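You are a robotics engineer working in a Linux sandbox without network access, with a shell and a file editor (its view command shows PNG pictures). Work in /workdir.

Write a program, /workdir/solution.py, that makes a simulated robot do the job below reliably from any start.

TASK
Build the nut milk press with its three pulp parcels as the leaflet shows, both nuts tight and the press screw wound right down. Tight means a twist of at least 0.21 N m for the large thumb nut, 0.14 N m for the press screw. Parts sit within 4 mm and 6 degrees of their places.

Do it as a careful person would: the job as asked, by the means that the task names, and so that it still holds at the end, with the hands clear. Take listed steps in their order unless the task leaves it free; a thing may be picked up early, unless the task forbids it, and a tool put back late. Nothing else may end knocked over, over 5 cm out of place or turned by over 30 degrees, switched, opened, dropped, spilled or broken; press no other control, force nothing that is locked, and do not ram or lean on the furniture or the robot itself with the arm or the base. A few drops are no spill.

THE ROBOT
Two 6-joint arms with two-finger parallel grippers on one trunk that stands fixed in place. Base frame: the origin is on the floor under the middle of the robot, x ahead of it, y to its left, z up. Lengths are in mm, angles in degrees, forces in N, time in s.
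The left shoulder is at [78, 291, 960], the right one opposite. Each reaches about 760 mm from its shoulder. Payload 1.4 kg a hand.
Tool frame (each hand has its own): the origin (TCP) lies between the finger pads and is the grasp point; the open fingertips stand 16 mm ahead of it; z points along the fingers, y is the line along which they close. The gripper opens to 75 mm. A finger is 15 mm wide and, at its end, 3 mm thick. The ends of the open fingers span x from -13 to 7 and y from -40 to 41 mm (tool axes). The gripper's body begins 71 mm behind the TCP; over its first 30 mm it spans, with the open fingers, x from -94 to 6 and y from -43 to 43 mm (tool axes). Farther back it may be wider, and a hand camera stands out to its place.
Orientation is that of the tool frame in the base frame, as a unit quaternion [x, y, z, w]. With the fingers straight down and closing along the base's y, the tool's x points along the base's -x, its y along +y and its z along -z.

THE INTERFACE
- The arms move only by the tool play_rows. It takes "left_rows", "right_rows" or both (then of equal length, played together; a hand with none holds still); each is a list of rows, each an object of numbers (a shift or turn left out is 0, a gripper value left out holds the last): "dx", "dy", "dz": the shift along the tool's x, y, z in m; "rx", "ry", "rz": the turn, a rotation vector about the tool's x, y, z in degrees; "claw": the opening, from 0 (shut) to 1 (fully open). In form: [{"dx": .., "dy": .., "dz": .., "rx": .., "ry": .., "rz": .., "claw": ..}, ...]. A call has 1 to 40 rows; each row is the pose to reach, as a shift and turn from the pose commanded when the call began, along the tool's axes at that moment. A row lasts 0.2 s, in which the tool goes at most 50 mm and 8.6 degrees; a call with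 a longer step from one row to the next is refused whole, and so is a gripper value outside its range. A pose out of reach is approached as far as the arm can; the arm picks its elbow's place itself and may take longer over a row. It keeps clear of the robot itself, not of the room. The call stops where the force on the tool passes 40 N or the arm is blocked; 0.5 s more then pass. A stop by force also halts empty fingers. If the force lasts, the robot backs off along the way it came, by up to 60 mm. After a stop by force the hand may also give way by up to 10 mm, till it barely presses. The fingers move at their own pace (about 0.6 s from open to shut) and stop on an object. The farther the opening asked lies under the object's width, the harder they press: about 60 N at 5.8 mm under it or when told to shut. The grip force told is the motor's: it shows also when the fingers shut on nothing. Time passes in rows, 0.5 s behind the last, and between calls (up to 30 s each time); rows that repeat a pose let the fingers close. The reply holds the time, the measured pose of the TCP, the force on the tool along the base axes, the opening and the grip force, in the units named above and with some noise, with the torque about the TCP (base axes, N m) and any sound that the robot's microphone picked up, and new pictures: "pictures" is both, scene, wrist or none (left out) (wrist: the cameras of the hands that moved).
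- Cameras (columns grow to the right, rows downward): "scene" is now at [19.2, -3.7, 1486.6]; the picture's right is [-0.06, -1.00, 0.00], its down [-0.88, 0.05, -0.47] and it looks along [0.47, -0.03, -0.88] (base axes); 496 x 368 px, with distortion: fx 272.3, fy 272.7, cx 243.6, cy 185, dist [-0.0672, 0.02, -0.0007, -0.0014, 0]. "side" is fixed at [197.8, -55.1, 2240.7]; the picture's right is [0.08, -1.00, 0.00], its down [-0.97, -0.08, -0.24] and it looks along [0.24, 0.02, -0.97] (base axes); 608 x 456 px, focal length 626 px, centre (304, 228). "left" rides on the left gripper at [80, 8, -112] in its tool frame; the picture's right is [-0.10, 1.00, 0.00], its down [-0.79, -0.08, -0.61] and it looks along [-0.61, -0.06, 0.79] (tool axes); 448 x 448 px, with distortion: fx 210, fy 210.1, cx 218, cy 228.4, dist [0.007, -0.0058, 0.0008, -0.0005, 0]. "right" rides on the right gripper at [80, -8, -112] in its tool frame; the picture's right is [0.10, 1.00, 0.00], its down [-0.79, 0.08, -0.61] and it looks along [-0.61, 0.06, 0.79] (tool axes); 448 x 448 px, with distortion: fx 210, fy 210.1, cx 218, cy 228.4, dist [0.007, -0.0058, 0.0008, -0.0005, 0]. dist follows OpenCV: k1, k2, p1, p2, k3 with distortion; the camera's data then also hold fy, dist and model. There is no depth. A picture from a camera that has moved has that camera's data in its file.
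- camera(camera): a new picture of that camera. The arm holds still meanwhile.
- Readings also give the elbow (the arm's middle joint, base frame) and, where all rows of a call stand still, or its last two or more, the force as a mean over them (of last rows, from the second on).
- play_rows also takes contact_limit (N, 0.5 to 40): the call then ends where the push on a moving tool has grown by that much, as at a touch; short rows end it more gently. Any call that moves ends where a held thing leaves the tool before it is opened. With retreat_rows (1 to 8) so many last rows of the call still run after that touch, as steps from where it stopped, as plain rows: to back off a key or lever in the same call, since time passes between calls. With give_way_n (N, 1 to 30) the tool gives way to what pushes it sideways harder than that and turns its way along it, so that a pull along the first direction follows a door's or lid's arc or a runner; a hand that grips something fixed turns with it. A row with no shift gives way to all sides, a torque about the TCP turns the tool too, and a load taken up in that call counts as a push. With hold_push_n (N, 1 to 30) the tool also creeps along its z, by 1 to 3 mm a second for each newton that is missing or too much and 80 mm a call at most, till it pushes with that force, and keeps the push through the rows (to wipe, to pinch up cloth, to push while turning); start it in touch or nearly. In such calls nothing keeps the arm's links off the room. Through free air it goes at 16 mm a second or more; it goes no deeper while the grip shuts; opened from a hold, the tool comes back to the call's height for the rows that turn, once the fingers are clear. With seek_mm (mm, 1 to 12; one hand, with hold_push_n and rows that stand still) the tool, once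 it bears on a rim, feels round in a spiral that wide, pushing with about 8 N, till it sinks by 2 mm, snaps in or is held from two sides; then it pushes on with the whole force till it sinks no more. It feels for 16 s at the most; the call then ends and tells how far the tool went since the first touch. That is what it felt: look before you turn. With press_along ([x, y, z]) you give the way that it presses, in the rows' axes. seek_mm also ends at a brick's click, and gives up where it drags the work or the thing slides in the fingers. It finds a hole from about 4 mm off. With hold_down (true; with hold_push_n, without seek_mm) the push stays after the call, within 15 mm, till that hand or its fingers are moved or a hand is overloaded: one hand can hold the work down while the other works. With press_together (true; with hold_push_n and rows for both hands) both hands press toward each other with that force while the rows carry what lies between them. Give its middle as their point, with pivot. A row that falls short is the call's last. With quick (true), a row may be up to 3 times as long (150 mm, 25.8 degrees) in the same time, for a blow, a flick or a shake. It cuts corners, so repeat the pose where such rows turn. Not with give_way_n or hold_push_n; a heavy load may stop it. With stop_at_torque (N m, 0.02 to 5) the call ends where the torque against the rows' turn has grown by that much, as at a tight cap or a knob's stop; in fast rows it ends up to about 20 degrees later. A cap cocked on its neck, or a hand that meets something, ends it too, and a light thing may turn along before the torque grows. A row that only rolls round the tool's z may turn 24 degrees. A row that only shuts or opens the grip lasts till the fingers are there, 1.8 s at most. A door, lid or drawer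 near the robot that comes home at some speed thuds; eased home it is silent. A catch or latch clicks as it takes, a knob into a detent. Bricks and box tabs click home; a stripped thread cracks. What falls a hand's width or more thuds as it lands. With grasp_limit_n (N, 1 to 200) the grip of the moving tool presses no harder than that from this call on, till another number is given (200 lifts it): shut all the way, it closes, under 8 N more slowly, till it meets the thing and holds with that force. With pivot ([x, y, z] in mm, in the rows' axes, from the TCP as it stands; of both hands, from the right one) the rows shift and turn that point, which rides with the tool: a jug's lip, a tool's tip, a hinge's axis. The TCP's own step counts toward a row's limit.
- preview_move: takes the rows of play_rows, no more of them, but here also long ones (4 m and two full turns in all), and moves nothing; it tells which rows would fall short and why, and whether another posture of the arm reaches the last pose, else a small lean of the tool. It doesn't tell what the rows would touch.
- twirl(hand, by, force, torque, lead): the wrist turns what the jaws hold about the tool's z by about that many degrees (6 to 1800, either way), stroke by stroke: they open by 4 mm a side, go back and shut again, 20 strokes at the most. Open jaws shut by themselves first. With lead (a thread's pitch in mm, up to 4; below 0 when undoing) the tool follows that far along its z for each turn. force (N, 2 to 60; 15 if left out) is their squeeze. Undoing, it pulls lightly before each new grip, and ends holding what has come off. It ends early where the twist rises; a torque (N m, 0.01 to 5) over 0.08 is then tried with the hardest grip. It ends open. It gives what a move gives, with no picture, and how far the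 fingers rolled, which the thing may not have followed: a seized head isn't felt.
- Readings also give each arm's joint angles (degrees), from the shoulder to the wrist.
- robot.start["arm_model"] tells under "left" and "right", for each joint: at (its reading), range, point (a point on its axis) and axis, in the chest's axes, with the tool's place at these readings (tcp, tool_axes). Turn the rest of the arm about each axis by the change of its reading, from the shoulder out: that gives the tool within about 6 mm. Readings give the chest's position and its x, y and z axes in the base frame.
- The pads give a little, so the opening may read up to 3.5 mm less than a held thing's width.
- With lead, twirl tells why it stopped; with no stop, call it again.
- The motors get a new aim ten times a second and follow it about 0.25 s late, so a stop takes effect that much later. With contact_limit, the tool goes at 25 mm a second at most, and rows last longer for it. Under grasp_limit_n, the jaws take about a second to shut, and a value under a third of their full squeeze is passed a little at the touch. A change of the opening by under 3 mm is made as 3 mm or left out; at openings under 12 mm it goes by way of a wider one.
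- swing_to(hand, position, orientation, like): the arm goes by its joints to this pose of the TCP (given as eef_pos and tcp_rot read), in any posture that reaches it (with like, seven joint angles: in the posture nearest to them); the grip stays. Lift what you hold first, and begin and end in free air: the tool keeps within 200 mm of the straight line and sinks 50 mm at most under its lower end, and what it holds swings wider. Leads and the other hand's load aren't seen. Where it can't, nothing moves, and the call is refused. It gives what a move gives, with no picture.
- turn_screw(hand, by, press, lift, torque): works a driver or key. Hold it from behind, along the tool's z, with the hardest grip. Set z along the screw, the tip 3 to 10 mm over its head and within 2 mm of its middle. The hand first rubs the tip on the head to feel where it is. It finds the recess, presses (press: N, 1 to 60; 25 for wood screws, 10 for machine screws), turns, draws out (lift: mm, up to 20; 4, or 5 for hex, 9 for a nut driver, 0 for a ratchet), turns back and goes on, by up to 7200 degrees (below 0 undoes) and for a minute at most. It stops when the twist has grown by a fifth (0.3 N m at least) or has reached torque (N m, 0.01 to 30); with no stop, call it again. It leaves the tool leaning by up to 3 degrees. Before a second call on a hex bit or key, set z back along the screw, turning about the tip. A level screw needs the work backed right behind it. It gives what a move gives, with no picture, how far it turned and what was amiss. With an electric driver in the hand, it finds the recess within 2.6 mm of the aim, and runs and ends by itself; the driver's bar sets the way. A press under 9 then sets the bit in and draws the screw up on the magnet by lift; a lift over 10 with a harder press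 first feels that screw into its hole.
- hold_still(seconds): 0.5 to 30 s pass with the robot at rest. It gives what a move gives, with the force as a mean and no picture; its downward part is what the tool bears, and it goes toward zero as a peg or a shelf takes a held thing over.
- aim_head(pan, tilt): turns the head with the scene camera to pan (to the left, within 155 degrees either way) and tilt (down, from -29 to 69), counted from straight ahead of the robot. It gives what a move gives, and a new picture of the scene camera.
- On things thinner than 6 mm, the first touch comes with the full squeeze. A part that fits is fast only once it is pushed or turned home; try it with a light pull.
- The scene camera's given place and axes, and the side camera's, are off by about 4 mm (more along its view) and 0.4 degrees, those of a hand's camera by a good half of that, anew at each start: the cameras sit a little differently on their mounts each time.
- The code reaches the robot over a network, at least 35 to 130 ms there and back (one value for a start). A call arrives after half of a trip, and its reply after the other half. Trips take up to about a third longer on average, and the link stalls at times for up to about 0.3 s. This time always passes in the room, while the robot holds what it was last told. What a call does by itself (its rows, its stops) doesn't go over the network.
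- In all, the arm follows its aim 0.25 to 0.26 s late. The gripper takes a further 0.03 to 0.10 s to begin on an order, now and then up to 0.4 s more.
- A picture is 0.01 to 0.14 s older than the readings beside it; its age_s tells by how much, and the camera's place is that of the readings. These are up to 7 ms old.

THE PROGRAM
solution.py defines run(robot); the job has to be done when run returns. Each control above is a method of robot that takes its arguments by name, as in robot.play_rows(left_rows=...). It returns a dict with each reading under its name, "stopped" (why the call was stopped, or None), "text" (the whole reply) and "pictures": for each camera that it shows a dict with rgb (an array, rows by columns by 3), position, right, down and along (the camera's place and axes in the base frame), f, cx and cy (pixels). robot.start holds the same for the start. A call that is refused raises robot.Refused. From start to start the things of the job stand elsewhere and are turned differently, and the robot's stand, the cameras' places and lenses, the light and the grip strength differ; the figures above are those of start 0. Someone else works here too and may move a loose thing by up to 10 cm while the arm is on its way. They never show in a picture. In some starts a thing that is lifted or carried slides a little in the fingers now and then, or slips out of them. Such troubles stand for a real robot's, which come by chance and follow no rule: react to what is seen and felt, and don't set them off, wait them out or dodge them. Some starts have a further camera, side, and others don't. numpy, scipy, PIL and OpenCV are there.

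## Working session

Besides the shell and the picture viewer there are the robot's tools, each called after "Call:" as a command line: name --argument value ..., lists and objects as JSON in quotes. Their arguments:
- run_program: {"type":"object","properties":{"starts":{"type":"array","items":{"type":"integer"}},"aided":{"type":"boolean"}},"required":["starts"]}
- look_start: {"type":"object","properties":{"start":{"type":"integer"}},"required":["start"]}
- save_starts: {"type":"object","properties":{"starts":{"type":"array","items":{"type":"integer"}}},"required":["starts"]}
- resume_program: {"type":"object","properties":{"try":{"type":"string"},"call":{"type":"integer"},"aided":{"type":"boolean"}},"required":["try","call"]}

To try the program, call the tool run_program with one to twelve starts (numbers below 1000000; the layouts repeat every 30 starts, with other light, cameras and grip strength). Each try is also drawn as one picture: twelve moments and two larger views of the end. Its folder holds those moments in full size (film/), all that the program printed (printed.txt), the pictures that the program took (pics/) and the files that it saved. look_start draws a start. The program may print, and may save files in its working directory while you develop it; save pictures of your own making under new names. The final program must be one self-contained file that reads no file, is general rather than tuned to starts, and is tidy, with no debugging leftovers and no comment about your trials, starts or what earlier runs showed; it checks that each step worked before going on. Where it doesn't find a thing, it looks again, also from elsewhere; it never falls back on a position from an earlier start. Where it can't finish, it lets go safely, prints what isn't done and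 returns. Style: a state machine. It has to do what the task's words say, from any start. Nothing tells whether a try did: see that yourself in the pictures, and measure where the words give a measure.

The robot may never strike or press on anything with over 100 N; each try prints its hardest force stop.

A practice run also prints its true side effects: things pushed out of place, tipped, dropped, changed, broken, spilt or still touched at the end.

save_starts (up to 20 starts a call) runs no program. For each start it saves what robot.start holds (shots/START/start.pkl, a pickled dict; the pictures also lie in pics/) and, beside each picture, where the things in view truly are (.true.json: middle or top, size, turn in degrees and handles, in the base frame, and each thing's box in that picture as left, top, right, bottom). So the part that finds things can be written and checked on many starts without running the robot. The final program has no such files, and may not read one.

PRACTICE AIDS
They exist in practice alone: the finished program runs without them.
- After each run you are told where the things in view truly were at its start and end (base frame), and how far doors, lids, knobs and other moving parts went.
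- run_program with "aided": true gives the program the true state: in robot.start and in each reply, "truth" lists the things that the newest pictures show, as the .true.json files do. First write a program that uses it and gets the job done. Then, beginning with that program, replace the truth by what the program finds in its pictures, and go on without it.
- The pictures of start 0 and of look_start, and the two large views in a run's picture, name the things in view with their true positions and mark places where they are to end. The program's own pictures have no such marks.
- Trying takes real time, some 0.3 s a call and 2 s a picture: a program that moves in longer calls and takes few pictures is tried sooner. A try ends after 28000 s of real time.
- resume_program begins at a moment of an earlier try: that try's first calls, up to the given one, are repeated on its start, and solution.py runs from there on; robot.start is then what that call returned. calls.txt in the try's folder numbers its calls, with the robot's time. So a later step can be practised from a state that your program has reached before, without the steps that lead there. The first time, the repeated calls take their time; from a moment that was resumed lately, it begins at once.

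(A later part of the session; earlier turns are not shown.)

Call:
run_program --starts '[114,115,116,117,118,119,120,121,122,123,124,125]' --aided true

```text
start 114: the program ran to its end; ended at 2679 s after 1620 calls; force stops 0; side effects: none; picture: runs/023_start114/film.png
truly, at the start (base frame, mm): press base middle [600.0, 100.0, 846.0], turned -85.0 degrees; catch cup middle [425.0, 2.0, 758.0], turned 177.0 degrees; brass sieve middle [354.0, -251.0, 752.0], turned 178.0 degrees; drip pan middle [638.0, -122.0, 748.0], turned -90.0 degrees; short drain rack middle [707.0, -283.0, 745.0], turned -119.0 degrees; pulp parcel middle [501.0, -77.0, 748.0], turned 2.0 degrees; long press rack middle [482.0, 405.0, 744.0], turned -89.0 degrees; pulp parcel middle [502.0, -149.0, 748.0], turned -2.0 degrees; long press rack middle [564.0, 389.0, 744.0], turned 92.0 degrees; pulp parcel middle [584.0, -304.0, 748.0], turned -51.0 degrees; pressing board middle [648.0, 396.0, 748.0], turned -90.0 degrees; red thrust block middle [311.0, 190.0, 748.0], turned -2.0 degrees; green cross bar middle [371.0, 351.0, 747.0], turned 100.0 degrees; steel collar middle [340.0, -44.0, 744.0], turned -43.0 degrees; steel collar middle [402.0, -182.0, 744.0], turned -115.0 degrees; large thumb nut middle [522.0, -213.0, 747.0], turned -100.0 degrees
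truly, at the end (base frame, mm): press base middle [381.0, 342.0, 846.0], turned -86.0 degrees; catch cup middle [319.0, 337.0, 772.0], turned -71.0 degrees; brass sieve middle [318.0, 337.0, 790.0], turned -101.0 degrees; drip pan middle [389.0, 343.0, 816.0], turned -86.0 degrees; short drain rack middle [407.0, 344.0, 817.0], turned -86.0 degrees; pulp parcel middle [411.0, 342.0, 830.0], turned 94.0 degrees; long press rack middle [409.0, 344.0, 866.0], turned -86.0 degrees; pulp parcel middle [410.0, 346.0, 854.0], turned 94.0 degrees; long press rack middle [410.0, 345.0, 842.0], turned -86.0 degrees; pulp parcel middle [409.0, 345.0, 878.0], turned -86.0 degrees; pressing board middle [408.0, 345.0, 894.0], turned 94.0 degrees; red thrust block middle [408.0, 344.0, 906.0], turned 63.0 degrees; green cross bar middle [408.0, 344.0, 925.0], turned 94.0 degrees; steel collar middle [401.0, 441.0, 936.0], turned 82.0 degrees; steel collar middle [416.0, 248.0, 936.0], turned -4.0 degrees; large thumb nut middle [416.0, 248.0, 947.0], turned -24.0 degrees
<201> Step 1 done: cup
<226> Trouble: the sieve has been moved
<272> Step 2 done: sieve
<337> Step 3 done: pan
<411> Step 4 done: short rack
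<474> Step 5 done: parcel
<519> Step 6 done: rack
<573> Trouble: the parcel does not sit
<608> Step 7 done: parcel
<659> Step 8 done: rack
<716> Step 9 done: parcel
<789> Step 10 done: board
<824> Step 11 done: block
<887> Step 12 done: bar
<925> Step 13 done: collar
<989> Step 14 done: collar
<1200> Step 15 done: nut
<1419> Step 16 done: nut
<1618> Step 17 done: screw
<1620> The press is built.
END 17

start 115: the program ran to its end; ended at 2373 s after 1526 calls; force stops 0; side effects: none; picture: runs/023_start115/film.png
truly, at the start (base frame, mm): press base middle [564.0, 200.0, 846.0], turned -90.0 degrees; catch cup middle [416.0, 155.0, 758.0], turned -89.0 degrees; brass sieve middle [716.0, 147.0, 752.0], turned -90.0 degrees; drip pan middle [663.0, -38.0, 748.0], turned -100.0 degrees; short drain rack middle [740.0, -221.0, 745.0], turned -131.0 degrees; pulp parcel middle [397.0, 69.0, 748.0], turned -2.0 degrees; long press rack middle [479.0, 496.0, 744.0], turned -88.0 degrees; pulp parcel middle [490.0, -34.0, 748.0], turned -21.0 degrees; long press rack middle [573.0, 486.0, 744.0], turned -93.0 degrees; pulp parcel middle [503.0, -167.0, 748.0], turned -18.0 degrees; pressing board middle [679.0, 466.0, 748.0], turned -91.0 degrees; red thrust block middle [340.0, 378.0, 748.0], turned 177.0 degrees; green cross bar middle [408.0, 499.0, 747.0], turned -91.0 degrees; steel collar middle [387.0, 304.0, 744.0], turned -55.0 degrees; steel collar middle [350.0, 126.0, 744.0], turned -19.0 degrees; large thumb nut middle [383.0, -8.0, 747.0], turned -109.0 degrees
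truly, at the end (base frame, mm): press base middle [350.0, 390.0, 846.0], turned -74.0 degrees; catch cup middle [290.0, 373.0, 772.0], turned -57.0 degrees; brass sieve middle [289.0, 372.0, 790.0], turned -79.0 degrees; drip pan middle [358.0, 392.0, 816.0], turned -74.0 degrees; short drain rack middle [375.0, 397.0, 817.0], turned -74.0 degrees; pulp parcel middle [379.0, 396.0, 830.0], turned 105.0 degrees; long press rack middle [377.0, 399.0, 866.0], turned -74.0 degrees; pulp parcel middle [377.0, 397.0, 854.0], turned 106.0 degrees; long press rack middle [378.0, 397.0, 842.0], turned -74.0 degrees; pulp parcel middle [377.0, 397.0, 878.0], turned 106.0 degrees; pressing board middle [376.0, 397.0, 894.0], turned 106.0 degrees; red thrust block middle [376.0, 397.0, 906.0], turned 178.0 degrees; green cross bar middle [377.0, 397.0, 925.0], turned -74.0 degrees; steel collar middle [403.0, 304.0, 936.0], turned -21.0 degrees; steel collar middle [349.0, 490.0, 936.0], turned 98.0 degrees; large thumb nut middle [350.0, 491.0, 947.0], turned 18.0 degrees
<262> Step 1 done: cup
<264> Trouble: the sieve has been moved
<331> Step 2 done: sieve
<398> Step 3 done: pan
<474> Step 4 done: short rack
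<503> Step 5 done: parcel
<547> Step 6 done: rack
<599> Step 7 done: parcel
<644> Step 8 done: rack
<700> Step 9 done: parcel
<780> Step 10 done: board
<813> Step 11 done: block
<873> Step 12 done: bar
<913> Step 13 done: collar
<949> Step 14 done: collar
<957> Trouble: the left arm was stopped: stopped in row 6 (left hand): the held thing left the tool; the commanded pose is now the measured one
<1159> Step 15 done: nut
<1359> Step 16 done: nut
<1523> Step 17 done: screw
<1526> The press is built.
END 17

start 116: the program ran to its end; ended at 2728 s after 1784 calls; force stops 0; side effects: none; picture: runs/023_start116/film.png
truly, at the start (base frame, mm): press base middle [554.0, 211.0, 846.0], turned -92.0 degrees; catch cup middle [354.0, 319.0, 758.0], turned 89.0 degrees; brass sieve middle [328.0, -101.0, 752.0], turned 151.0 degrees; drip pan middle [646.0, -24.0, 748.0], turned -87.0 degrees; short drain rack middle [712.0, -202.0, 745.0], turned 42.0 degrees; pulp parcel middle [366.0, 99.0, 748.0], turned 33.0 degrees; long press rack middle [469.0, 507.0, 744.0], turned -96.0 degrees; pulp parcel middle [425.0, -16.0, 748.0], turned 3.0 degrees; long press rack middle [620.0, 582.0, 744.0], turned -87.0 degrees; pulp parcel middle [505.0, -188.0, 748.0], turned 113.0 degrees; pressing board middle [732.0, 461.0, 748.0], turned -84.0 degrees; red thrust block middle [316.0, 499.0, 748.0], turned -96.0 degrees; green cross bar middle [383.0, 487.0, 747.0], turned -94.0 degrees; steel collar middle [475.0, -95.0, 744.0], turned 81.0 degrees; steel collar middle [329.0, 200.0, 744.0], turned -71.0 degrees; large thumb nut middle [412.0, -84.0, 747.0], turned -110.0 degrees
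truly, at the end (base frame, mm): press base middle [376.0, 404.0, 846.0], turned -75.0 degrees; catch cup middle [316.0, 388.0, 772.0], turned 161.0 degrees; brass sieve middle [315.0, 388.0, 790.0], turned 137.0 degrees; drip pan middle [384.0, 406.0, 816.0], turned -75.0 degrees; short drain rack middle [402.0, 411.0, 817.0], turned 104.0 degrees; pulp parcel middle [404.0, 411.0, 854.0], turned 104.0 degrees; long press rack middle [404.0, 411.0, 842.0], turned -75.0 degrees; pulp parcel middle [405.0, 410.0, 830.0], turned 105.0 degrees; long press rack middle [403.0, 410.0, 866.0], turned 105.0 degrees; pulp parcel middle [403.0, 412.0, 878.0], turned -75.0 degrees; pressing board middle [402.0, 411.0, 894.0], turned -75.0 degrees; red thrust block middle [401.0, 411.0, 906.0], turned -125.0 degrees; green cross bar middle [402.0, 412.0, 925.0], turned -75.0 degrees; steel collar middle [428.0, 317.0, 936.0], turned 126.0 degrees; steel collar middle [377.0, 504.0, 936.0], turned 49.0 degrees; large thumb nut middle [378.0, 505.0, 947.0], turned -72.0 degrees
<61> Trouble: the left arm was stopped: stopped in row 6 (left hand): the held thing left the tool; the commanded pose is now the measured one
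<382> Trouble: the cup does not go in
<444> Step 1 done: cup
<480> Step 2 done: sieve
<548> Trouble: the pan does not sit
<555> Step 3 done: pan
<623> Step 4 done: short rack
<658> Trouble: the parcel does not sit
<693> Step 5 done: parcel
<747> Step 6 done: rack
<779> Step 7 done: parcel
<857> Step 8 done: rack
<923> Step 9 done: parcel
<1008> Step 10 done: board
<1045> Step 11 done: block
<1117> Step 12 done: bar
<1154> Step 13 done: collar
<1191> Step 14 done: collar
<1365> Step 15 done: nut
<1587> Step 16 done: nut
<1599> Trouble: the jaws missed the screw
<1782> Step 17 done: screw
<1784> The press is built.
END 17

start 117: the program ran to its end; ended at 2755 s after 1659 calls; force stops 0; side effects: none; picture: runs/023_start117/film.png
truly, at the start (base frame, mm): press base middle [554.0, 151.0, 846.0], turned 92.0 degrees; catch cup middle [613.0, -37.0, 758.0], turned -167.0 degrees; brass sieve middle [390.0, 90.0, 752.0], turned 122.0 degrees; drip pan middle [737.0, -80.0, 748.0], turned -93.0 degrees; short drain rack middle [723.0, -253.0, 745.0], turned 90.0 degrees; pulp parcel middle [488.0, -31.0, 748.0], turned -7.0 degrees; long press rack middle [487.0, 477.0, 744.0], turned -89.0 degrees; pulp parcel middle [470.0, -130.0, 748.0], turned 1.0 degrees; long press rack middle [579.0, 424.0, 744.0], turned -89.0 degrees; pulp parcel middle [491.0, -200.0, 748.0], turned 2.0 degrees; pressing board middle [665.0, 465.0, 748.0], turned 95.0 degrees; red thrust block middle [309.0, 428.0, 748.0], turned -76.0 degrees; green cross bar middle [406.0, 360.0, 747.0], turned -93.0 degrees; steel collar middle [537.0, -326.0, 744.0], turned 28.0 degrees; steel collar middle [332.0, -32.0, 744.0], turned -33.0 degrees; large thumb nut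 middle [394.0, -55.0, 747.0], turned -104.0 degrees
truly, at the end (base frame, mm): press base middle [437.0, 364.0, 846.0], turned 101.0 degrees; catch cup middle [496.0, 376.0, 772.0], turned -141.0 degrees; brass sieve middle [495.0, 376.0, 790.0], turned 163.0 degrees; drip pan middle [427.0, 362.0, 816.0], turned 101.0 degrees; short drain rack middle [410.0, 359.0, 817.0], turned -79.0 degrees; pulp parcel middle [412.0, 357.0, 830.0], turned 100.0 degrees; long press rack middle [410.0, 359.0, 842.0], turned 101.0 degrees; pulp parcel middle [410.0, 359.0, 854.0], turned -79.0 degrees; long press rack middle [410.0, 358.0, 866.0], turned -79.0 degrees; pulp parcel middle [409.0, 359.0, 878.0], turned -79.0 degrees; pressing board middle [409.0, 359.0, 894.0], turned -79.0 degrees; red thrust block middle [408.0, 359.0, 906.0], turned -95.0 degrees; green cross bar middle [409.0, 359.0, 925.0], turned 101.0 degrees; steel collar middle [391.0, 454.0, 936.0], turned 114.0 degrees; steel collar middle [428.0, 264.0, 936.0], turned -36.0 degrees; large thumb nut middle [428.0, 264.0, 947.0], turned 90.0 degrees
<296> Step 1 done: cup
<330> Step 2 done: sieve
<463> Step 3 done: pan
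<478> Trouble: the left arm was stopped: stopped in row 14 (left hand): the held thing left the tool; the commanded pose is now the measured one
<488> Trouble: the short rack is not seen on the press
<580> Step 4 done: short rack
<640> Step 5 done: parcel
<688> Step 6 done: rack
<755> Step 7 done: parcel
<799> Step 8 done: rack
<855> Step 9 done: parcel
<930> Step 10 done: board
<962> Step 11 done: block
<1017> Step 12 done: bar
<1060> Step 13 done: collar
<1128> Step 14 done: collar
<1305> Step 15 done: nut
<1525> Step 16 done: nut
<1657> Step 17 done: screw
<1659> The press is built.
END 17

start 118: the program ran to its end; ended at 1413 s after 755 calls; force stops 0; side effects: none; picture: runs/023_start118/film.png
truly, at the start (base frame, mm): press base middle [510.0, 36.0, 846.0], turned -91.0 degrees; catch cup middle [355.0, 24.0, 758.0], turned -91.0 degrees; brass sieve middle [363.0, -56.0, 752.0], turned -91.0 degrees; drip pan middle [603.0, -211.0, 748.0], turned 26.0 degrees; short drain rack middle [618.0, -387.0, 745.0], turned 134.0 degrees; pulp parcel middle [419.0, -131.0, 748.0], turned 2.0 degrees; long press rack middle [418.0, 331.0, 744.0], turned -94.0 degrees; pulp parcel middle [440.0, -232.0, 748.0], turned -1.0 degrees; long press rack middle [524.0, 334.0, 744.0], turned -76.0 degrees; pulp parcel middle [366.0, -334.0, 748.0], turned 22.0 degrees; pressing board middle [650.0, 348.0, 748.0], turned -93.0 degrees; red thrust block middle [282.0, -33.0, 748.0], turned 155.0 degrees; green cross bar middle [332.0, 369.0, 747.0], turned 80.0 degrees; steel collar middle [329.0, -176.0, 744.0], turned -59.0 degrees; steel collar middle [470.0, -355.0, 744.0], turned 169.0 degrees; large thumb nut middle [339.0, -252.0,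 747.0], turned 131.0 degrees
truly, at the end (base frame, mm): press base middle [410.0, 294.0, 846.0], turned -87.0 degrees; catch cup middle [348.0, 291.0, 772.0], turned -43.0 degrees; brass sieve middle [347.0, 291.0, 790.0], turned -88.0 degrees; drip pan middle [603.0, -211.0, 748.0], turned 26.0 degrees; short drain rack middle [618.0, -387.0, 745.0], turned 134.0 degrees; pulp parcel middle [419.0, -131.0, 748.0], turned 2.0 degrees; long press rack middle [400.0, 572.0, 744.0], turned -75.0 degrees; pulp parcel middle [440.0, -232.0, 748.0], turned -1.0 degrees; long press rack middle [287.0, 598.0, 744.0], turned 90.0 degrees; pulp parcel middle [366.0, -334.0, 748.0], turned 22.0 degrees; pressing board middle [650.0, 348.0, 748.0], turned -93.0 degrees; red thrust block middle [282.0, -33.0, 748.0], turned 155.0 degrees; green cross bar middle [271.0, 346.0, 747.0], turned 90.0 degrees; steel collar middle [329.0, -176.0, 744.0], turned -59.0 degrees; steel collar middle [470.0, -355.0, 744.0], turned 169.0 degrees; large thumb nut middle [339.0, -252.0, 747.0], turned 131.0 degrees
<257> Step 1 done: cup
<291> Step 2 done: sieve
<346> Trouble: the pan is nowhere to be seen
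<404> Trouble: the pan is nowhere to be seen
<462> Trouble: the pan is nowhere to be seen
<520> Trouble: the pan is nowhere to be seen
<578> Trouble: the pan is nowhere to be seen
<636> Trouble: the pan is nowhere to be seen
<694> Trouble: the pan is nowhere to be seen
<752> Trouble: the pan is nowhere to be seen
<755> Not done: pan, short rack, parcel, rack, parcel, rack, parcel, board, block, bar, collar, collar, nut, nut, screw
END 2

start 119: the program ran to its end; ended at 2487 s after 1528 calls; force stops 1, the hardest at 40 N; side effects: none; picture: runs/023_start119/film.png
truly, at the start (base frame, mm): press base middle [524.0, 150.0, 846.0], turned -88.0 degrees; catch cup middle [279.0, 368.0, 758.0], turned -9.0 degrees; brass sieve middle [286.0, 114.0, 752.0], turned -111.0 degrees; drip pan middle [590.0, -69.0, 748.0], turned -93.0 degrees; short drain rack middle [683.0, -229.0, 745.0], turned -30.0 degrees; pulp parcel middle [442.0, -28.0, 748.0], turned -1.0 degrees; long press rack middle [423.0, 413.0, 744.0], turned -87.0 degrees; pulp parcel middle [440.0, -109.0, 748.0], turned 8.0 degrees; long press rack middle [506.0, 414.0, 744.0], turned -91.0 degrees; pulp parcel middle [509.0, -228.0, 748.0], turned 3.0 degrees; pressing board middle [605.0, 428.0, 748.0], turned -93.0 degrees; red thrust block middle [286.0, 32.0, 748.0], turned 17.0 degrees; green cross bar middle [348.0, 425.0, 747.0], turned -90.0 degrees; steel collar middle [348.0, -158.0, 744.0], turned -37.0 degrees; steel collar middle [582.0, -307.0, 744.0], turned -23.0 degrees; large thumb nut middle [297.0, -28.0, 747.0], turned -110.0 degrees
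truly, at the end (base frame, mm): press base middle [351.0, 380.0, 846.0], turned -76.0 degrees; catch cup middle [290.0, 364.0, 772.0], turned -10.0 degrees; brass sieve middle [288.0, 364.0, 790.0], turned -71.0 degrees; drip pan middle [359.0, 382.0, 816.0], turned -76.0 degrees; short drain rack middle [377.0, 384.0, 817.0], turned 104.0 degrees; pulp parcel middle [379.0, 384.0, 830.0], turned 104.0 degrees; long press rack middle [378.0, 387.0, 866.0], turned -77.0 degrees; pulp parcel middle [379.0, 387.0, 854.0], turned -76.0 degrees; long press rack middle [378.0, 387.0, 842.0], turned -76.0 degrees; pulp parcel middle [378.0, 385.0, 878.0], turned -77.0 degrees; pressing board middle [377.0, 386.0, 894.0], turned 104.0 degrees; red thrust block middle [376.0, 386.0, 906.0], turned 76.0 degrees; green cross bar middle [377.0, 386.0, 925.0], turned -76.0 degrees; steel collar middle [354.0, 480.0, 936.0], turned 51.0 degrees; steel collar middle [400.0, 292.0, 936.0], turned -38.0 degrees; large thumb nut middle [354.0, 481.0, 947.0], turned 46.0 degrees
<155> Trouble: the left arm was stopped: stopped in row 32 (left hand): the force on the tool passed its limit at 40 N (the readings are from after the stop); the commanded pose is now the measured one
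<283> Step 1 done: cup
<285> Trouble: the sieve has been moved
<327> Step 2 done: sieve
<387> Step 3 done: pan
<452> Step 4 done: short rack
<518> Step 5 done: parcel
<561> Step 6 done: rack
<626> Step 7 done: parcel
<674> Step 8 done: rack
<736> Step 9 done: parcel
<812> Step 10 done: board
<841> Step 11 done: block
<884> Step 12 done: bar
<920> Step 13 done: collar
<984> Step 14 done: collar
<1166> Step 15 done: nut
<1388> Step 16 done: nut
<1526> Step 17 done: screw
<1528> The press is built.
END 17

start 120: the program ran to its end; ended at 2346 s after 1508 calls; force stops 0; side effects: none; picture: runs/023_start120/film.png
truly, at the start (base frame, mm): press base middle [607.0, 54.0, 846.0], turned -89.0 degrees; catch cup middle [434.0, 40.0, 758.0], turned -29.0 degrees; brass sieve middle [458.0, -46.0, 752.0], turned -94.0 degrees; drip pan middle [688.0, -172.0, 748.0], turned -90.0 degrees; short drain rack middle [722.0, -318.0, 745.0], turned 14.0 degrees; pulp parcel middle [481.0, -130.0, 748.0], turned 1.0 degrees; long press rack middle [553.0, 365.0, 744.0], turned -89.0 degrees; pulp parcel middle [536.0, -221.0, 748.0], turned -2.0 degrees; long press rack middle [722.0, 365.0, 744.0], turned -174.0 degrees; pulp parcel middle [563.0, -359.0, 748.0], turned -125.0 degrees; pressing board middle [751.0, 154.0, 748.0], turned -89.0 degrees; red thrust block middle [362.0, 34.0, 748.0], turned -85.0 degrees; green cross bar middle [418.0, 323.0, 747.0], turned 83.0 degrees; steel collar middle [391.0, -342.0, 744.0], turned 87.0 degrees; steel collar middle [374.0, -56.0, 744.0], turned -158.0 degrees; large thumb nut middle [422.0, -210.0, 747.0], turned -61.0 degrees
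truly, at the end (base frame, mm): press base middle [395.0, 333.0, 846.0], turned -83.0 degrees; catch cup middle [333.0, 325.0, 772.0], turned 53.0 degrees; brass sieve middle [333.0, 325.0, 790.0], turned -40.0 degrees; drip pan middle [403.0, 334.0, 816.0], turned -83.0 degrees; short drain rack middle [420.0, 336.0, 817.0], turned 97.0 degrees; pulp parcel middle [424.0, 336.0, 830.0], turned 96.0 degrees; long press rack middle [423.0, 337.0, 866.0], turned 97.0 degrees; pulp parcel middle [423.0, 339.0, 854.0], turned -83.0 degrees; long press rack middle [423.0, 337.0, 842.0], turned -83.0 degrees; pulp parcel middle [422.0, 337.0, 878.0], turned 97.0 degrees; pressing board middle [422.0, 337.0, 894.0], turned -83.0 degrees; red thrust block middle [421.0, 338.0, 906.0], turned -32.0 degrees; green cross bar middle [421.0, 338.0, 925.0], turned -83.0 degrees; steel collar middle [434.0, 241.0, 936.0], turned 149.0 degrees; steel collar middle [410.0, 433.0, 936.0], turned -91.0 degrees; large thumb nut middle [410.0, 433.0, 947.0], turned 41.0 degrees
<237> Step 1 done: cup
<272> Step 2 done: sieve
<338> Step 3 done: pan
<394> Step 4 done: short rack
<451> Step 5 done: parcel
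<505> Step 6 done: rack
<563> Step 7 done: parcel
<611> Step 8 done: rack
<667> Step 9 done: parcel
<758> Step 10 done: board
<791> Step 11 done: block
<853> Step 12 done: bar
<895> Step 13 done: collar
<956> Step 14 done: collar
<1158> Step 15 done: nut
<1373> Step 16 done: nut
<1505> Step 17 done: screw
<1508> The press is built.
END 17

start 121: the program ran to its end; ended at 2314 s after 1478 calls; force stops 0; side effects: none; picture: runs/023_start121/film.png
truly, at the start (base frame, mm): press base middle [503.0, 109.0, 846.0], turned -92.0 degrees; catch cup middle [275.0, 219.0, 758.0], turned -18.0 degrees; brass sieve middle [289.0, -84.0, 752.0], turned 2.0 degrees; drip pan middle [670.0, -200.0, 748.0], turned 82.0 degrees; short drain rack middle [530.0, -329.0, 745.0], turned 177.0 degrees; pulp parcel middle [413.0, -77.0, 748.0], turned -16.0 degrees; long press rack middle [425.0, 381.0, 744.0], turned -88.0 degrees; pulp parcel middle [485.0, -210.0, 748.0], turned 27.0 degrees; long press rack middle [509.0, 370.0, 744.0], turned -94.0 degrees; pulp parcel middle [357.0, -358.0, 748.0], turned 157.0 degrees; pressing board middle [617.0, 390.0, 748.0], turned -105.0 degrees; red thrust block middle [651.0, 165.0, 748.0], turned -169.0 degrees; green cross bar middle [351.0, 387.0, 747.0], turned -85.0 degrees; steel collar middle [317.0, 37.0, 744.0], turned 44.0 degrees; steel collar middle [269.0, 57.0, 744.0], turned -28.0 degrees; large thumb nut middle [381.0, -197.0, 747.0], turned -89.0 degrees
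truly, at the end (base frame, mm): press base middle [366.0, 381.0, 846.0], turned -73.0 degrees; catch cup middle [306.0, 362.0, 772.0], turned 15.0 degrees; brass sieve middle [305.0, 361.0, 790.0], turned 80.0 degrees; drip pan middle [374.0, 383.0, 816.0], turned -73.0 degrees; short drain rack middle [393.0, 389.0, 817.0], turned -73.0 degrees; pulp parcel middle [394.0, 387.0, 830.0], turned 107.0 degrees; long press rack middle [392.0, 389.0, 866.0], turned 107.0 degrees; pulp parcel middle [393.0, 391.0, 854.0], turned -73.0 degrees; long press rack middle [393.0, 389.0, 842.0], turned 107.0 degrees; pulp parcel middle [392.0, 390.0, 878.0], turned 108.0 degrees; pressing board middle [391.0, 389.0, 894.0], turned 108.0 degrees; red thrust block middle [391.0, 388.0, 906.0], turned -136.0 degrees; green cross bar middle [392.0, 388.0, 925.0], turned 107.0 degrees; steel collar middle [363.0, 481.0, 936.0], turned 121.0 degrees; steel collar middle [421.0, 296.0, 936.0], turned -21.0 degrees; large thumb nut middle [363.0, 481.0, 947.0], turned 96.0 degrees
<231> Step 1 done: cup
<269> Step 2 done: sieve
<333> Step 3 done: pan
<391> Step 4 done: short rack
<445> Step 5 done: parcel
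<491> Step 6 done: rack
<547> Step 7 done: parcel
<614> Step 8 done: rack
<669> Step 9 done: parcel
<717> Step 10 done: board
<774> Step 11 done: block
<837> Step 12 done: bar
<874> Step 13 done: collar
<910> Step 14 done: collar
<1121> Step 15 done: nut
<1334> Step 16 done: nut
<1476> Step 17 done: screw
<1478> The press is built.
END 17

start 122: the program ran to its end; ended at 2265 s after 1344 calls; force stops 0; side effects: none; picture: runs/023_start122/film.png
truly, at the start (base frame, mm): press base middle [437.0, 300.0, 846.0], turned -99.0 degrees; catch cup middle [256.0, 125.0, 758.0], turned 0.0 degrees; brass sieve middle [227.0, 7.0, 752.0], turned -123.0 degrees; drip pan middle [538.0, 78.0, 748.0], turned -90.0 degrees; short drain rack middle [706.0, 18.0, 745.0], turned 17.0 degrees; pulp parcel middle [362.0, 115.0, 748.0], turned 13.0 degrees; long press rack middle [381.0, 622.0, 744.0], turned 93.0 degrees; pulp parcel middle [385.0, 32.0, 748.0], turned 2.0 degrees; long press rack middle [463.0, 566.0, 744.0], turned -89.0 degrees; pulp parcel middle [326.0, -162.0, 748.0], turned -92.0 degrees; pressing board middle [566.0, 580.0, 748.0], turned 86.0 degrees; red thrust block middle [192.0, 518.0, 748.0], turned -39.0 degrees; green cross bar middle [281.0, 640.0, 747.0], turned 95.0 degrees; steel collar middle [455.0, -86.0, 744.0], turned 77.0 degrees; steel collar middle [394.0, -63.0, 744.0], turned 132.0 degrees; large thumb nut middle [299.0, -14.0, 747.0], turned -95.0 degrees
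truly, at the end (base frame, mm): press base middle [340.0, 159.0, 846.0], turned -118.0 degrees; catch cup middle [285.0, 189.0, 772.0], turned 17.0 degrees; brass sieve middle [285.0, 190.0, 790.0], turned -91.0 degrees; drip pan middle [347.0, 155.0, 816.0], turned -118.0 degrees; short drain rack middle [365.0, 147.0, 817.0], turned 62.0 degrees; pulp parcel middle [365.0, 145.0, 830.0], turned 61.0 degrees; long press rack middle [365.0, 146.0, 842.0], turned 62.0 degrees; pulp parcel middle [364.0, 146.0, 854.0], turned 62.0 degrees; long press rack middle [365.0, 147.0, 866.0], turned 62.0 degrees; pulp parcel middle [362.0, 143.0, 878.0], turned 62.0 degrees; pressing board middle [363.0, 146.0, 894.0], turned -118.0 degrees; red thrust block middle [363.0, 147.0, 906.0], turned -97.0 degrees; green cross bar middle [363.0, 146.0, 925.0], turned 62.0 degrees; steel collar middle [319.0, 61.0, 936.0], turned 77.0 degrees; large thumb nut middle [319.0, 61.0, 947.0], turned 78.0 degrees; large thumb nut middle [410.0, 232.0, 947.0], turned 154.0 degrees
<32> Trouble: the parcel has been moved
<214> Step 1 done: cup
<248> Step 2 done: sieve
<283> Step 3 done: pan
<288> Trouble: the right arm does not reach along a line
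<292> Trouble: no way for the right arm
<294> Trouble: no way for the right arm
<296> Trouble: no way for the right arm
<298> Trouble: no way for the right arm
<300> Trouble: no way for the right arm
<308> Trouble: the right arm does not reach along a line
<397> Step 4 done: short rack
<426> Step 5 done: parcel
<476> Step 6 done: rack
<509> Step 7 done: parcel
<558> Step 8 done: rack
<592> Trouble: the parcel does not sit
<599> Step 9 done: parcel
<667> Step 10 done: board
<699> Step 11 done: block
<735> Step 12 done: bar
<772> Step 13 done: collar
<805> Step 14 done: collar
<1010> Step 15 done: nut
<1202> Step 16 done: nut
<1342> Step 17 done: screw
<1344> The press is built.
END 17

start 123: the program ran to its end; ended at 2657 s after 1649 calls; force stops 0; side effects: none; picture: runs/023_start123/film.png
truly, at the start (base frame, mm): press base middle [581.0, 43.0, 846.0], turned -92.0 degrees; catch cup middle [394.0, 10.0, 758.0], turned 37.0 degrees; brass sieve middle [359.0, -137.0, 752.0], turned 86.0 degrees; drip pan middle [638.0, -172.0, 748.0], turned -90.0 degrees; short drain rack middle [432.0, -381.0, 745.0], turned 9.0 degrees; pulp parcel middle [475.0, -132.0, 748.0], turned -6.0 degrees; long press rack middle [474.0, 328.0, 744.0], turned -88.0 degrees; pulp parcel middle [501.0, -211.0, 748.0], turned -1.0 degrees; long press rack middle [561.0, 323.0, 744.0], turned 91.0 degrees; pulp parcel middle [511.0, -295.0, 748.0], turned 1.0 degrees; pressing board middle [661.0, 310.0, 748.0], turned -87.0 degrees; red thrust block middle [337.0, 260.0, 748.0], turned 13.0 degrees; green cross bar middle [398.0, 325.0, 747.0], turned -90.0 degrees; steel collar middle [678.0, -295.0, 744.0], turned -18.0 degrees; steel collar middle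 [767.0, -211.0, 744.0], turned -88.0 degrees; large thumb nut middle [391.0, -238.0, 747.0], turned -85.0 degrees
truly, at the end (base frame, mm): press base middle [393.0, 327.0, 846.0], turned -89.0 degrees; catch cup middle [331.0, 326.0, 772.0], turned 84.0 degrees; brass sieve middle [329.0, 326.0, 790.0], turned 27.0 degrees; drip pan middle [402.0, 327.0, 816.0], turned -88.0 degrees; short drain rack middle [419.0, 327.0, 817.0], turned -88.0 degrees; pulp parcel middle [423.0, 328.0, 830.0], turned -89.0 degrees; long press rack middle [421.0, 328.0, 866.0], turned -89.0 degrees; pulp parcel middle [421.0, 328.0, 854.0], turned -89.0 degrees; long press rack middle [421.0, 328.0, 842.0], turned -89.0 degrees; pulp parcel middle [421.0, 327.0, 878.0], turned -89.0 degrees; pressing board middle [420.0, 328.0, 894.0], turned 91.0 degrees; red thrust block middle [419.0, 328.0, 906.0], turned 34.0 degrees; green cross bar middle [420.0, 327.0, 925.0], turned -89.0 degrees; steel collar middle [418.0, 425.0, 936.0], turned 40.0 degrees; steel collar middle [423.0, 231.0, 936.0], turned 5.0 degrees; large thumb nut middle [419.0, 425.0, 947.0], turned 68.0 degrees
<257> Step 1 done: cup
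<290> Step 2 done: sieve
<354> Step 3 done: pan
<413> Step 4 done: short rack
<416> Trouble: the parcel has been moved
<475> Step 5 done: parcel
<524> Step 6 done: rack
<583> Step 7 done: parcel
<634> Step 8 done: rack
<692> Step 9 done: parcel
<760> Step 10 done: board
<796> Step 11 done: block
<845> Step 12 done: bar
<904> Step 13 done: collar
<939> Trouble: the collar has been moved
<999> Step 14 done: collar
<1234> Step 15 done: nut
<1440> Step 16 done: nut
<1647> Step 17 done: screw
<1649> The press is built.
END 17

start 124: the program ran to its end; ended at 2251 s after 1412 calls; force stops 0; side effects: none; picture: runs/023_start124/film.png
truly, at the start (base frame, mm): press base middle [493.0, 151.0, 846.0], turned -93.0 degrees; catch cup middle [344.0, 125.0, 758.0], turned 2.0 degrees; brass sieve middle [294.0, 27.0, 752.0], turned -146.0 degrees; drip pan middle [580.0, -71.0, 748.0], turned -86.0 degrees; short drain rack middle [683.0, -238.0, 745.0], turned 138.0 degrees; pulp parcel middle [432.0, -36.0, 748.0], turned -10.0 degrees; long press rack middle [419.0, 421.0, 744.0], turned -90.0 degrees; pulp parcel middle [426.0, -115.0, 748.0], turned 3.0 degrees; long press rack middle [531.0, 446.0, 744.0], turned -91.0 degrees; pulp parcel middle [399.0, -291.0, 748.0], turned 9.0 degrees; pressing board middle [664.0, 486.0, 748.0], turned -114.0 degrees; red thrust block middle [281.0, 291.0, 748.0], turned 112.0 degrees; green cross bar middle [345.0, 474.0, 747.0], turned -96.0 degrees; steel collar middle [352.0, 252.0, 744.0], turned 135.0 degrees; steel collar middle [534.0, -217.0, 744.0], turned -104.0 degrees; large thumb nut middle [443.0, -198.0, 747.0], turned -113.0 degrees
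truly, at the end (base frame, mm): press base middle [384.0, 402.0, 846.0], turned -74.0 degrees; catch cup middle [324.0, 385.0, 772.0], turned 48.0 degrees; brass sieve middle [323.0, 385.0, 790.0], turned -85.0 degrees; drip pan middle [392.0, 404.0, 816.0], turned -73.0 degrees; short drain rack middle [409.0, 409.0, 817.0], turned -73.0 degrees; pulp parcel middle [413.0, 409.0, 830.0], turned 106.0 degrees; long press rack middle [412.0, 409.0, 866.0], turned -74.0 degrees; pulp parcel middle [412.0, 409.0, 854.0], turned 106.0 degrees; long press rack middle [412.0, 409.0, 842.0], turned 106.0 degrees; pulp parcel middle [411.0, 409.0, 878.0], turned -74.0 degrees; pressing board middle [411.0, 410.0, 894.0], turned -74.0 degrees; red thrust block middle [410.0, 410.0, 906.0], turned 114.0 degrees; green cross bar middle [411.0, 409.0, 925.0], turned -74.0 degrees; steel collar middle [383.0, 503.0, 936.0], turned 132.0 degrees; steel collar middle [438.0, 317.0, 936.0], turned 71.0 degrees; large thumb nut middle [438.0, 317.0, 947.0], turned 45.0 degrees
<203> Step 1 done: cup
<243> Step 2 done: sieve
<302> Step 3 done: pan
<361> Step 4 done: short rack
<392> Step 5 done: parcel
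<439> Step 6 done: rack
<493> Step 7 done: parcel
<540> Step 8 done: rack
<600> Step 9 done: parcel
<670> Step 10 done: board
<703> Step 11 done: block
<748> Step 12 done: bar
<786> Step 13 done: collar
<846> Step 14 done: collar
<1060> Step 15 done: nut
<1271> Step 16 done: nut
<1409> Step 17 done: screw
<1412> The press is built.
END 17

start 125: the program ran to its end; ended at 5826 s after 3529 calls; force stops 0; side effects: none; picture: runs/023_start125/film.png
truly, at the start (base frame, mm): press base middle [531.0, 159.0, 846.0], turned -93.0 degrees; catch cup middle [280.0, 204.0, 758.0], turned -21.0 degrees; brass sieve middle [347.0, 98.0, 752.0], turned 59.0 degrees; drip pan middle [594.0, -62.0, 748.0], turned -97.0 degrees; short drain rack middle [736.0, -178.0, 745.0], turned -71.0 degrees; pulp parcel middle [450.0, -16.0, 748.0], turned -6.0 degrees; long press rack middle [431.0, 414.0, 744.0], turned -94.0 degrees; pulp parcel middle [429.0, -128.0, 748.0], turned -4.0 degrees; long press rack middle [521.0, 422.0, 744.0], turned -91.0 degrees; pulp parcel middle [454.0, -262.0, 748.0], turned -30.0 degrees; pressing board middle [597.0, 434.0, 748.0], turned -91.0 degrees; red thrust block middle [277.0, -45.0, 748.0], turned -72.0 degrees; green cross bar middle [311.0, 398.0, 747.0], turned -103.0 degrees; steel collar middle [352.0, 26.0, 744.0], turned 62.0 degrees; steel collar middle [359.0, -22.0, 744.0], turned 120.0 degrees; large thumb nut middle [296.0, -163.0, 747.0], turned -82.0 degrees
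truly, at the end (base frame, mm): press base middle [344.0, 369.0, 846.0], turned -72.0 degrees; catch cup middle [285.0, 349.0, 772.0], turned 2.0 degrees; brass sieve middle [284.0, 349.0, 790.0], turned 107.0 degrees; drip pan middle [352.0, 371.0, 816.0], turned -72.0 degrees; short drain rack middle [369.0, 377.0, 817.0], turned 108.0 degrees; pulp parcel middle [372.0, 377.0, 830.0], turned 108.0 degrees; long press rack middle [371.0, 378.0, 866.0], turned 108.0 degrees; pulp parcel middle [371.0, 379.0, 854.0], turned -72.0 degrees; long press rack middle [371.0, 378.0, 842.0], turned -72.0 degrees; pulp parcel middle [371.0, 378.0, 878.0], turned 108.0 degrees; pressing board middle [370.0, 377.0, 894.0], turned 108.0 degrees; red thrust block middle [369.0, 377.0, 906.0], turned 6.0 degrees; green cross bar middle [370.0, 377.0, 925.0], turned 108.0 degrees; steel collar middle [340.0, 469.0, 936.0], turned -148.0 degrees; steel collar middle [401.0, 286.0, 936.0], turned 69.0 degrees; large thumb nut middle [340.0, 469.0, 947.0], turned 92.0 degrees
<263> Step 1 done: cup
<296> Step 2 done: sieve
<357> Step 3 done: pan
<430> Step 4 done: short rack
<466> Step 5 done: parcel
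<509> Step 6 done: rack
<565> Step 7 done: parcel
<615> Step 8 done: rack
<672> Step 9 done: parcel
<745> Step 10 done: board
<775> Step 11 done: block
<834> Step 12 done: bar
<871> Step 13 done: collar
<904> Step 14 done: collar
<1113> Step 15 done: nut
<1154> Trouble: the left arm was stopped: stopped in row 5 (left hand): the held thing left the tool; the commanded pose is now the measured one
<3529> Not done: nut, screw
END 15
```

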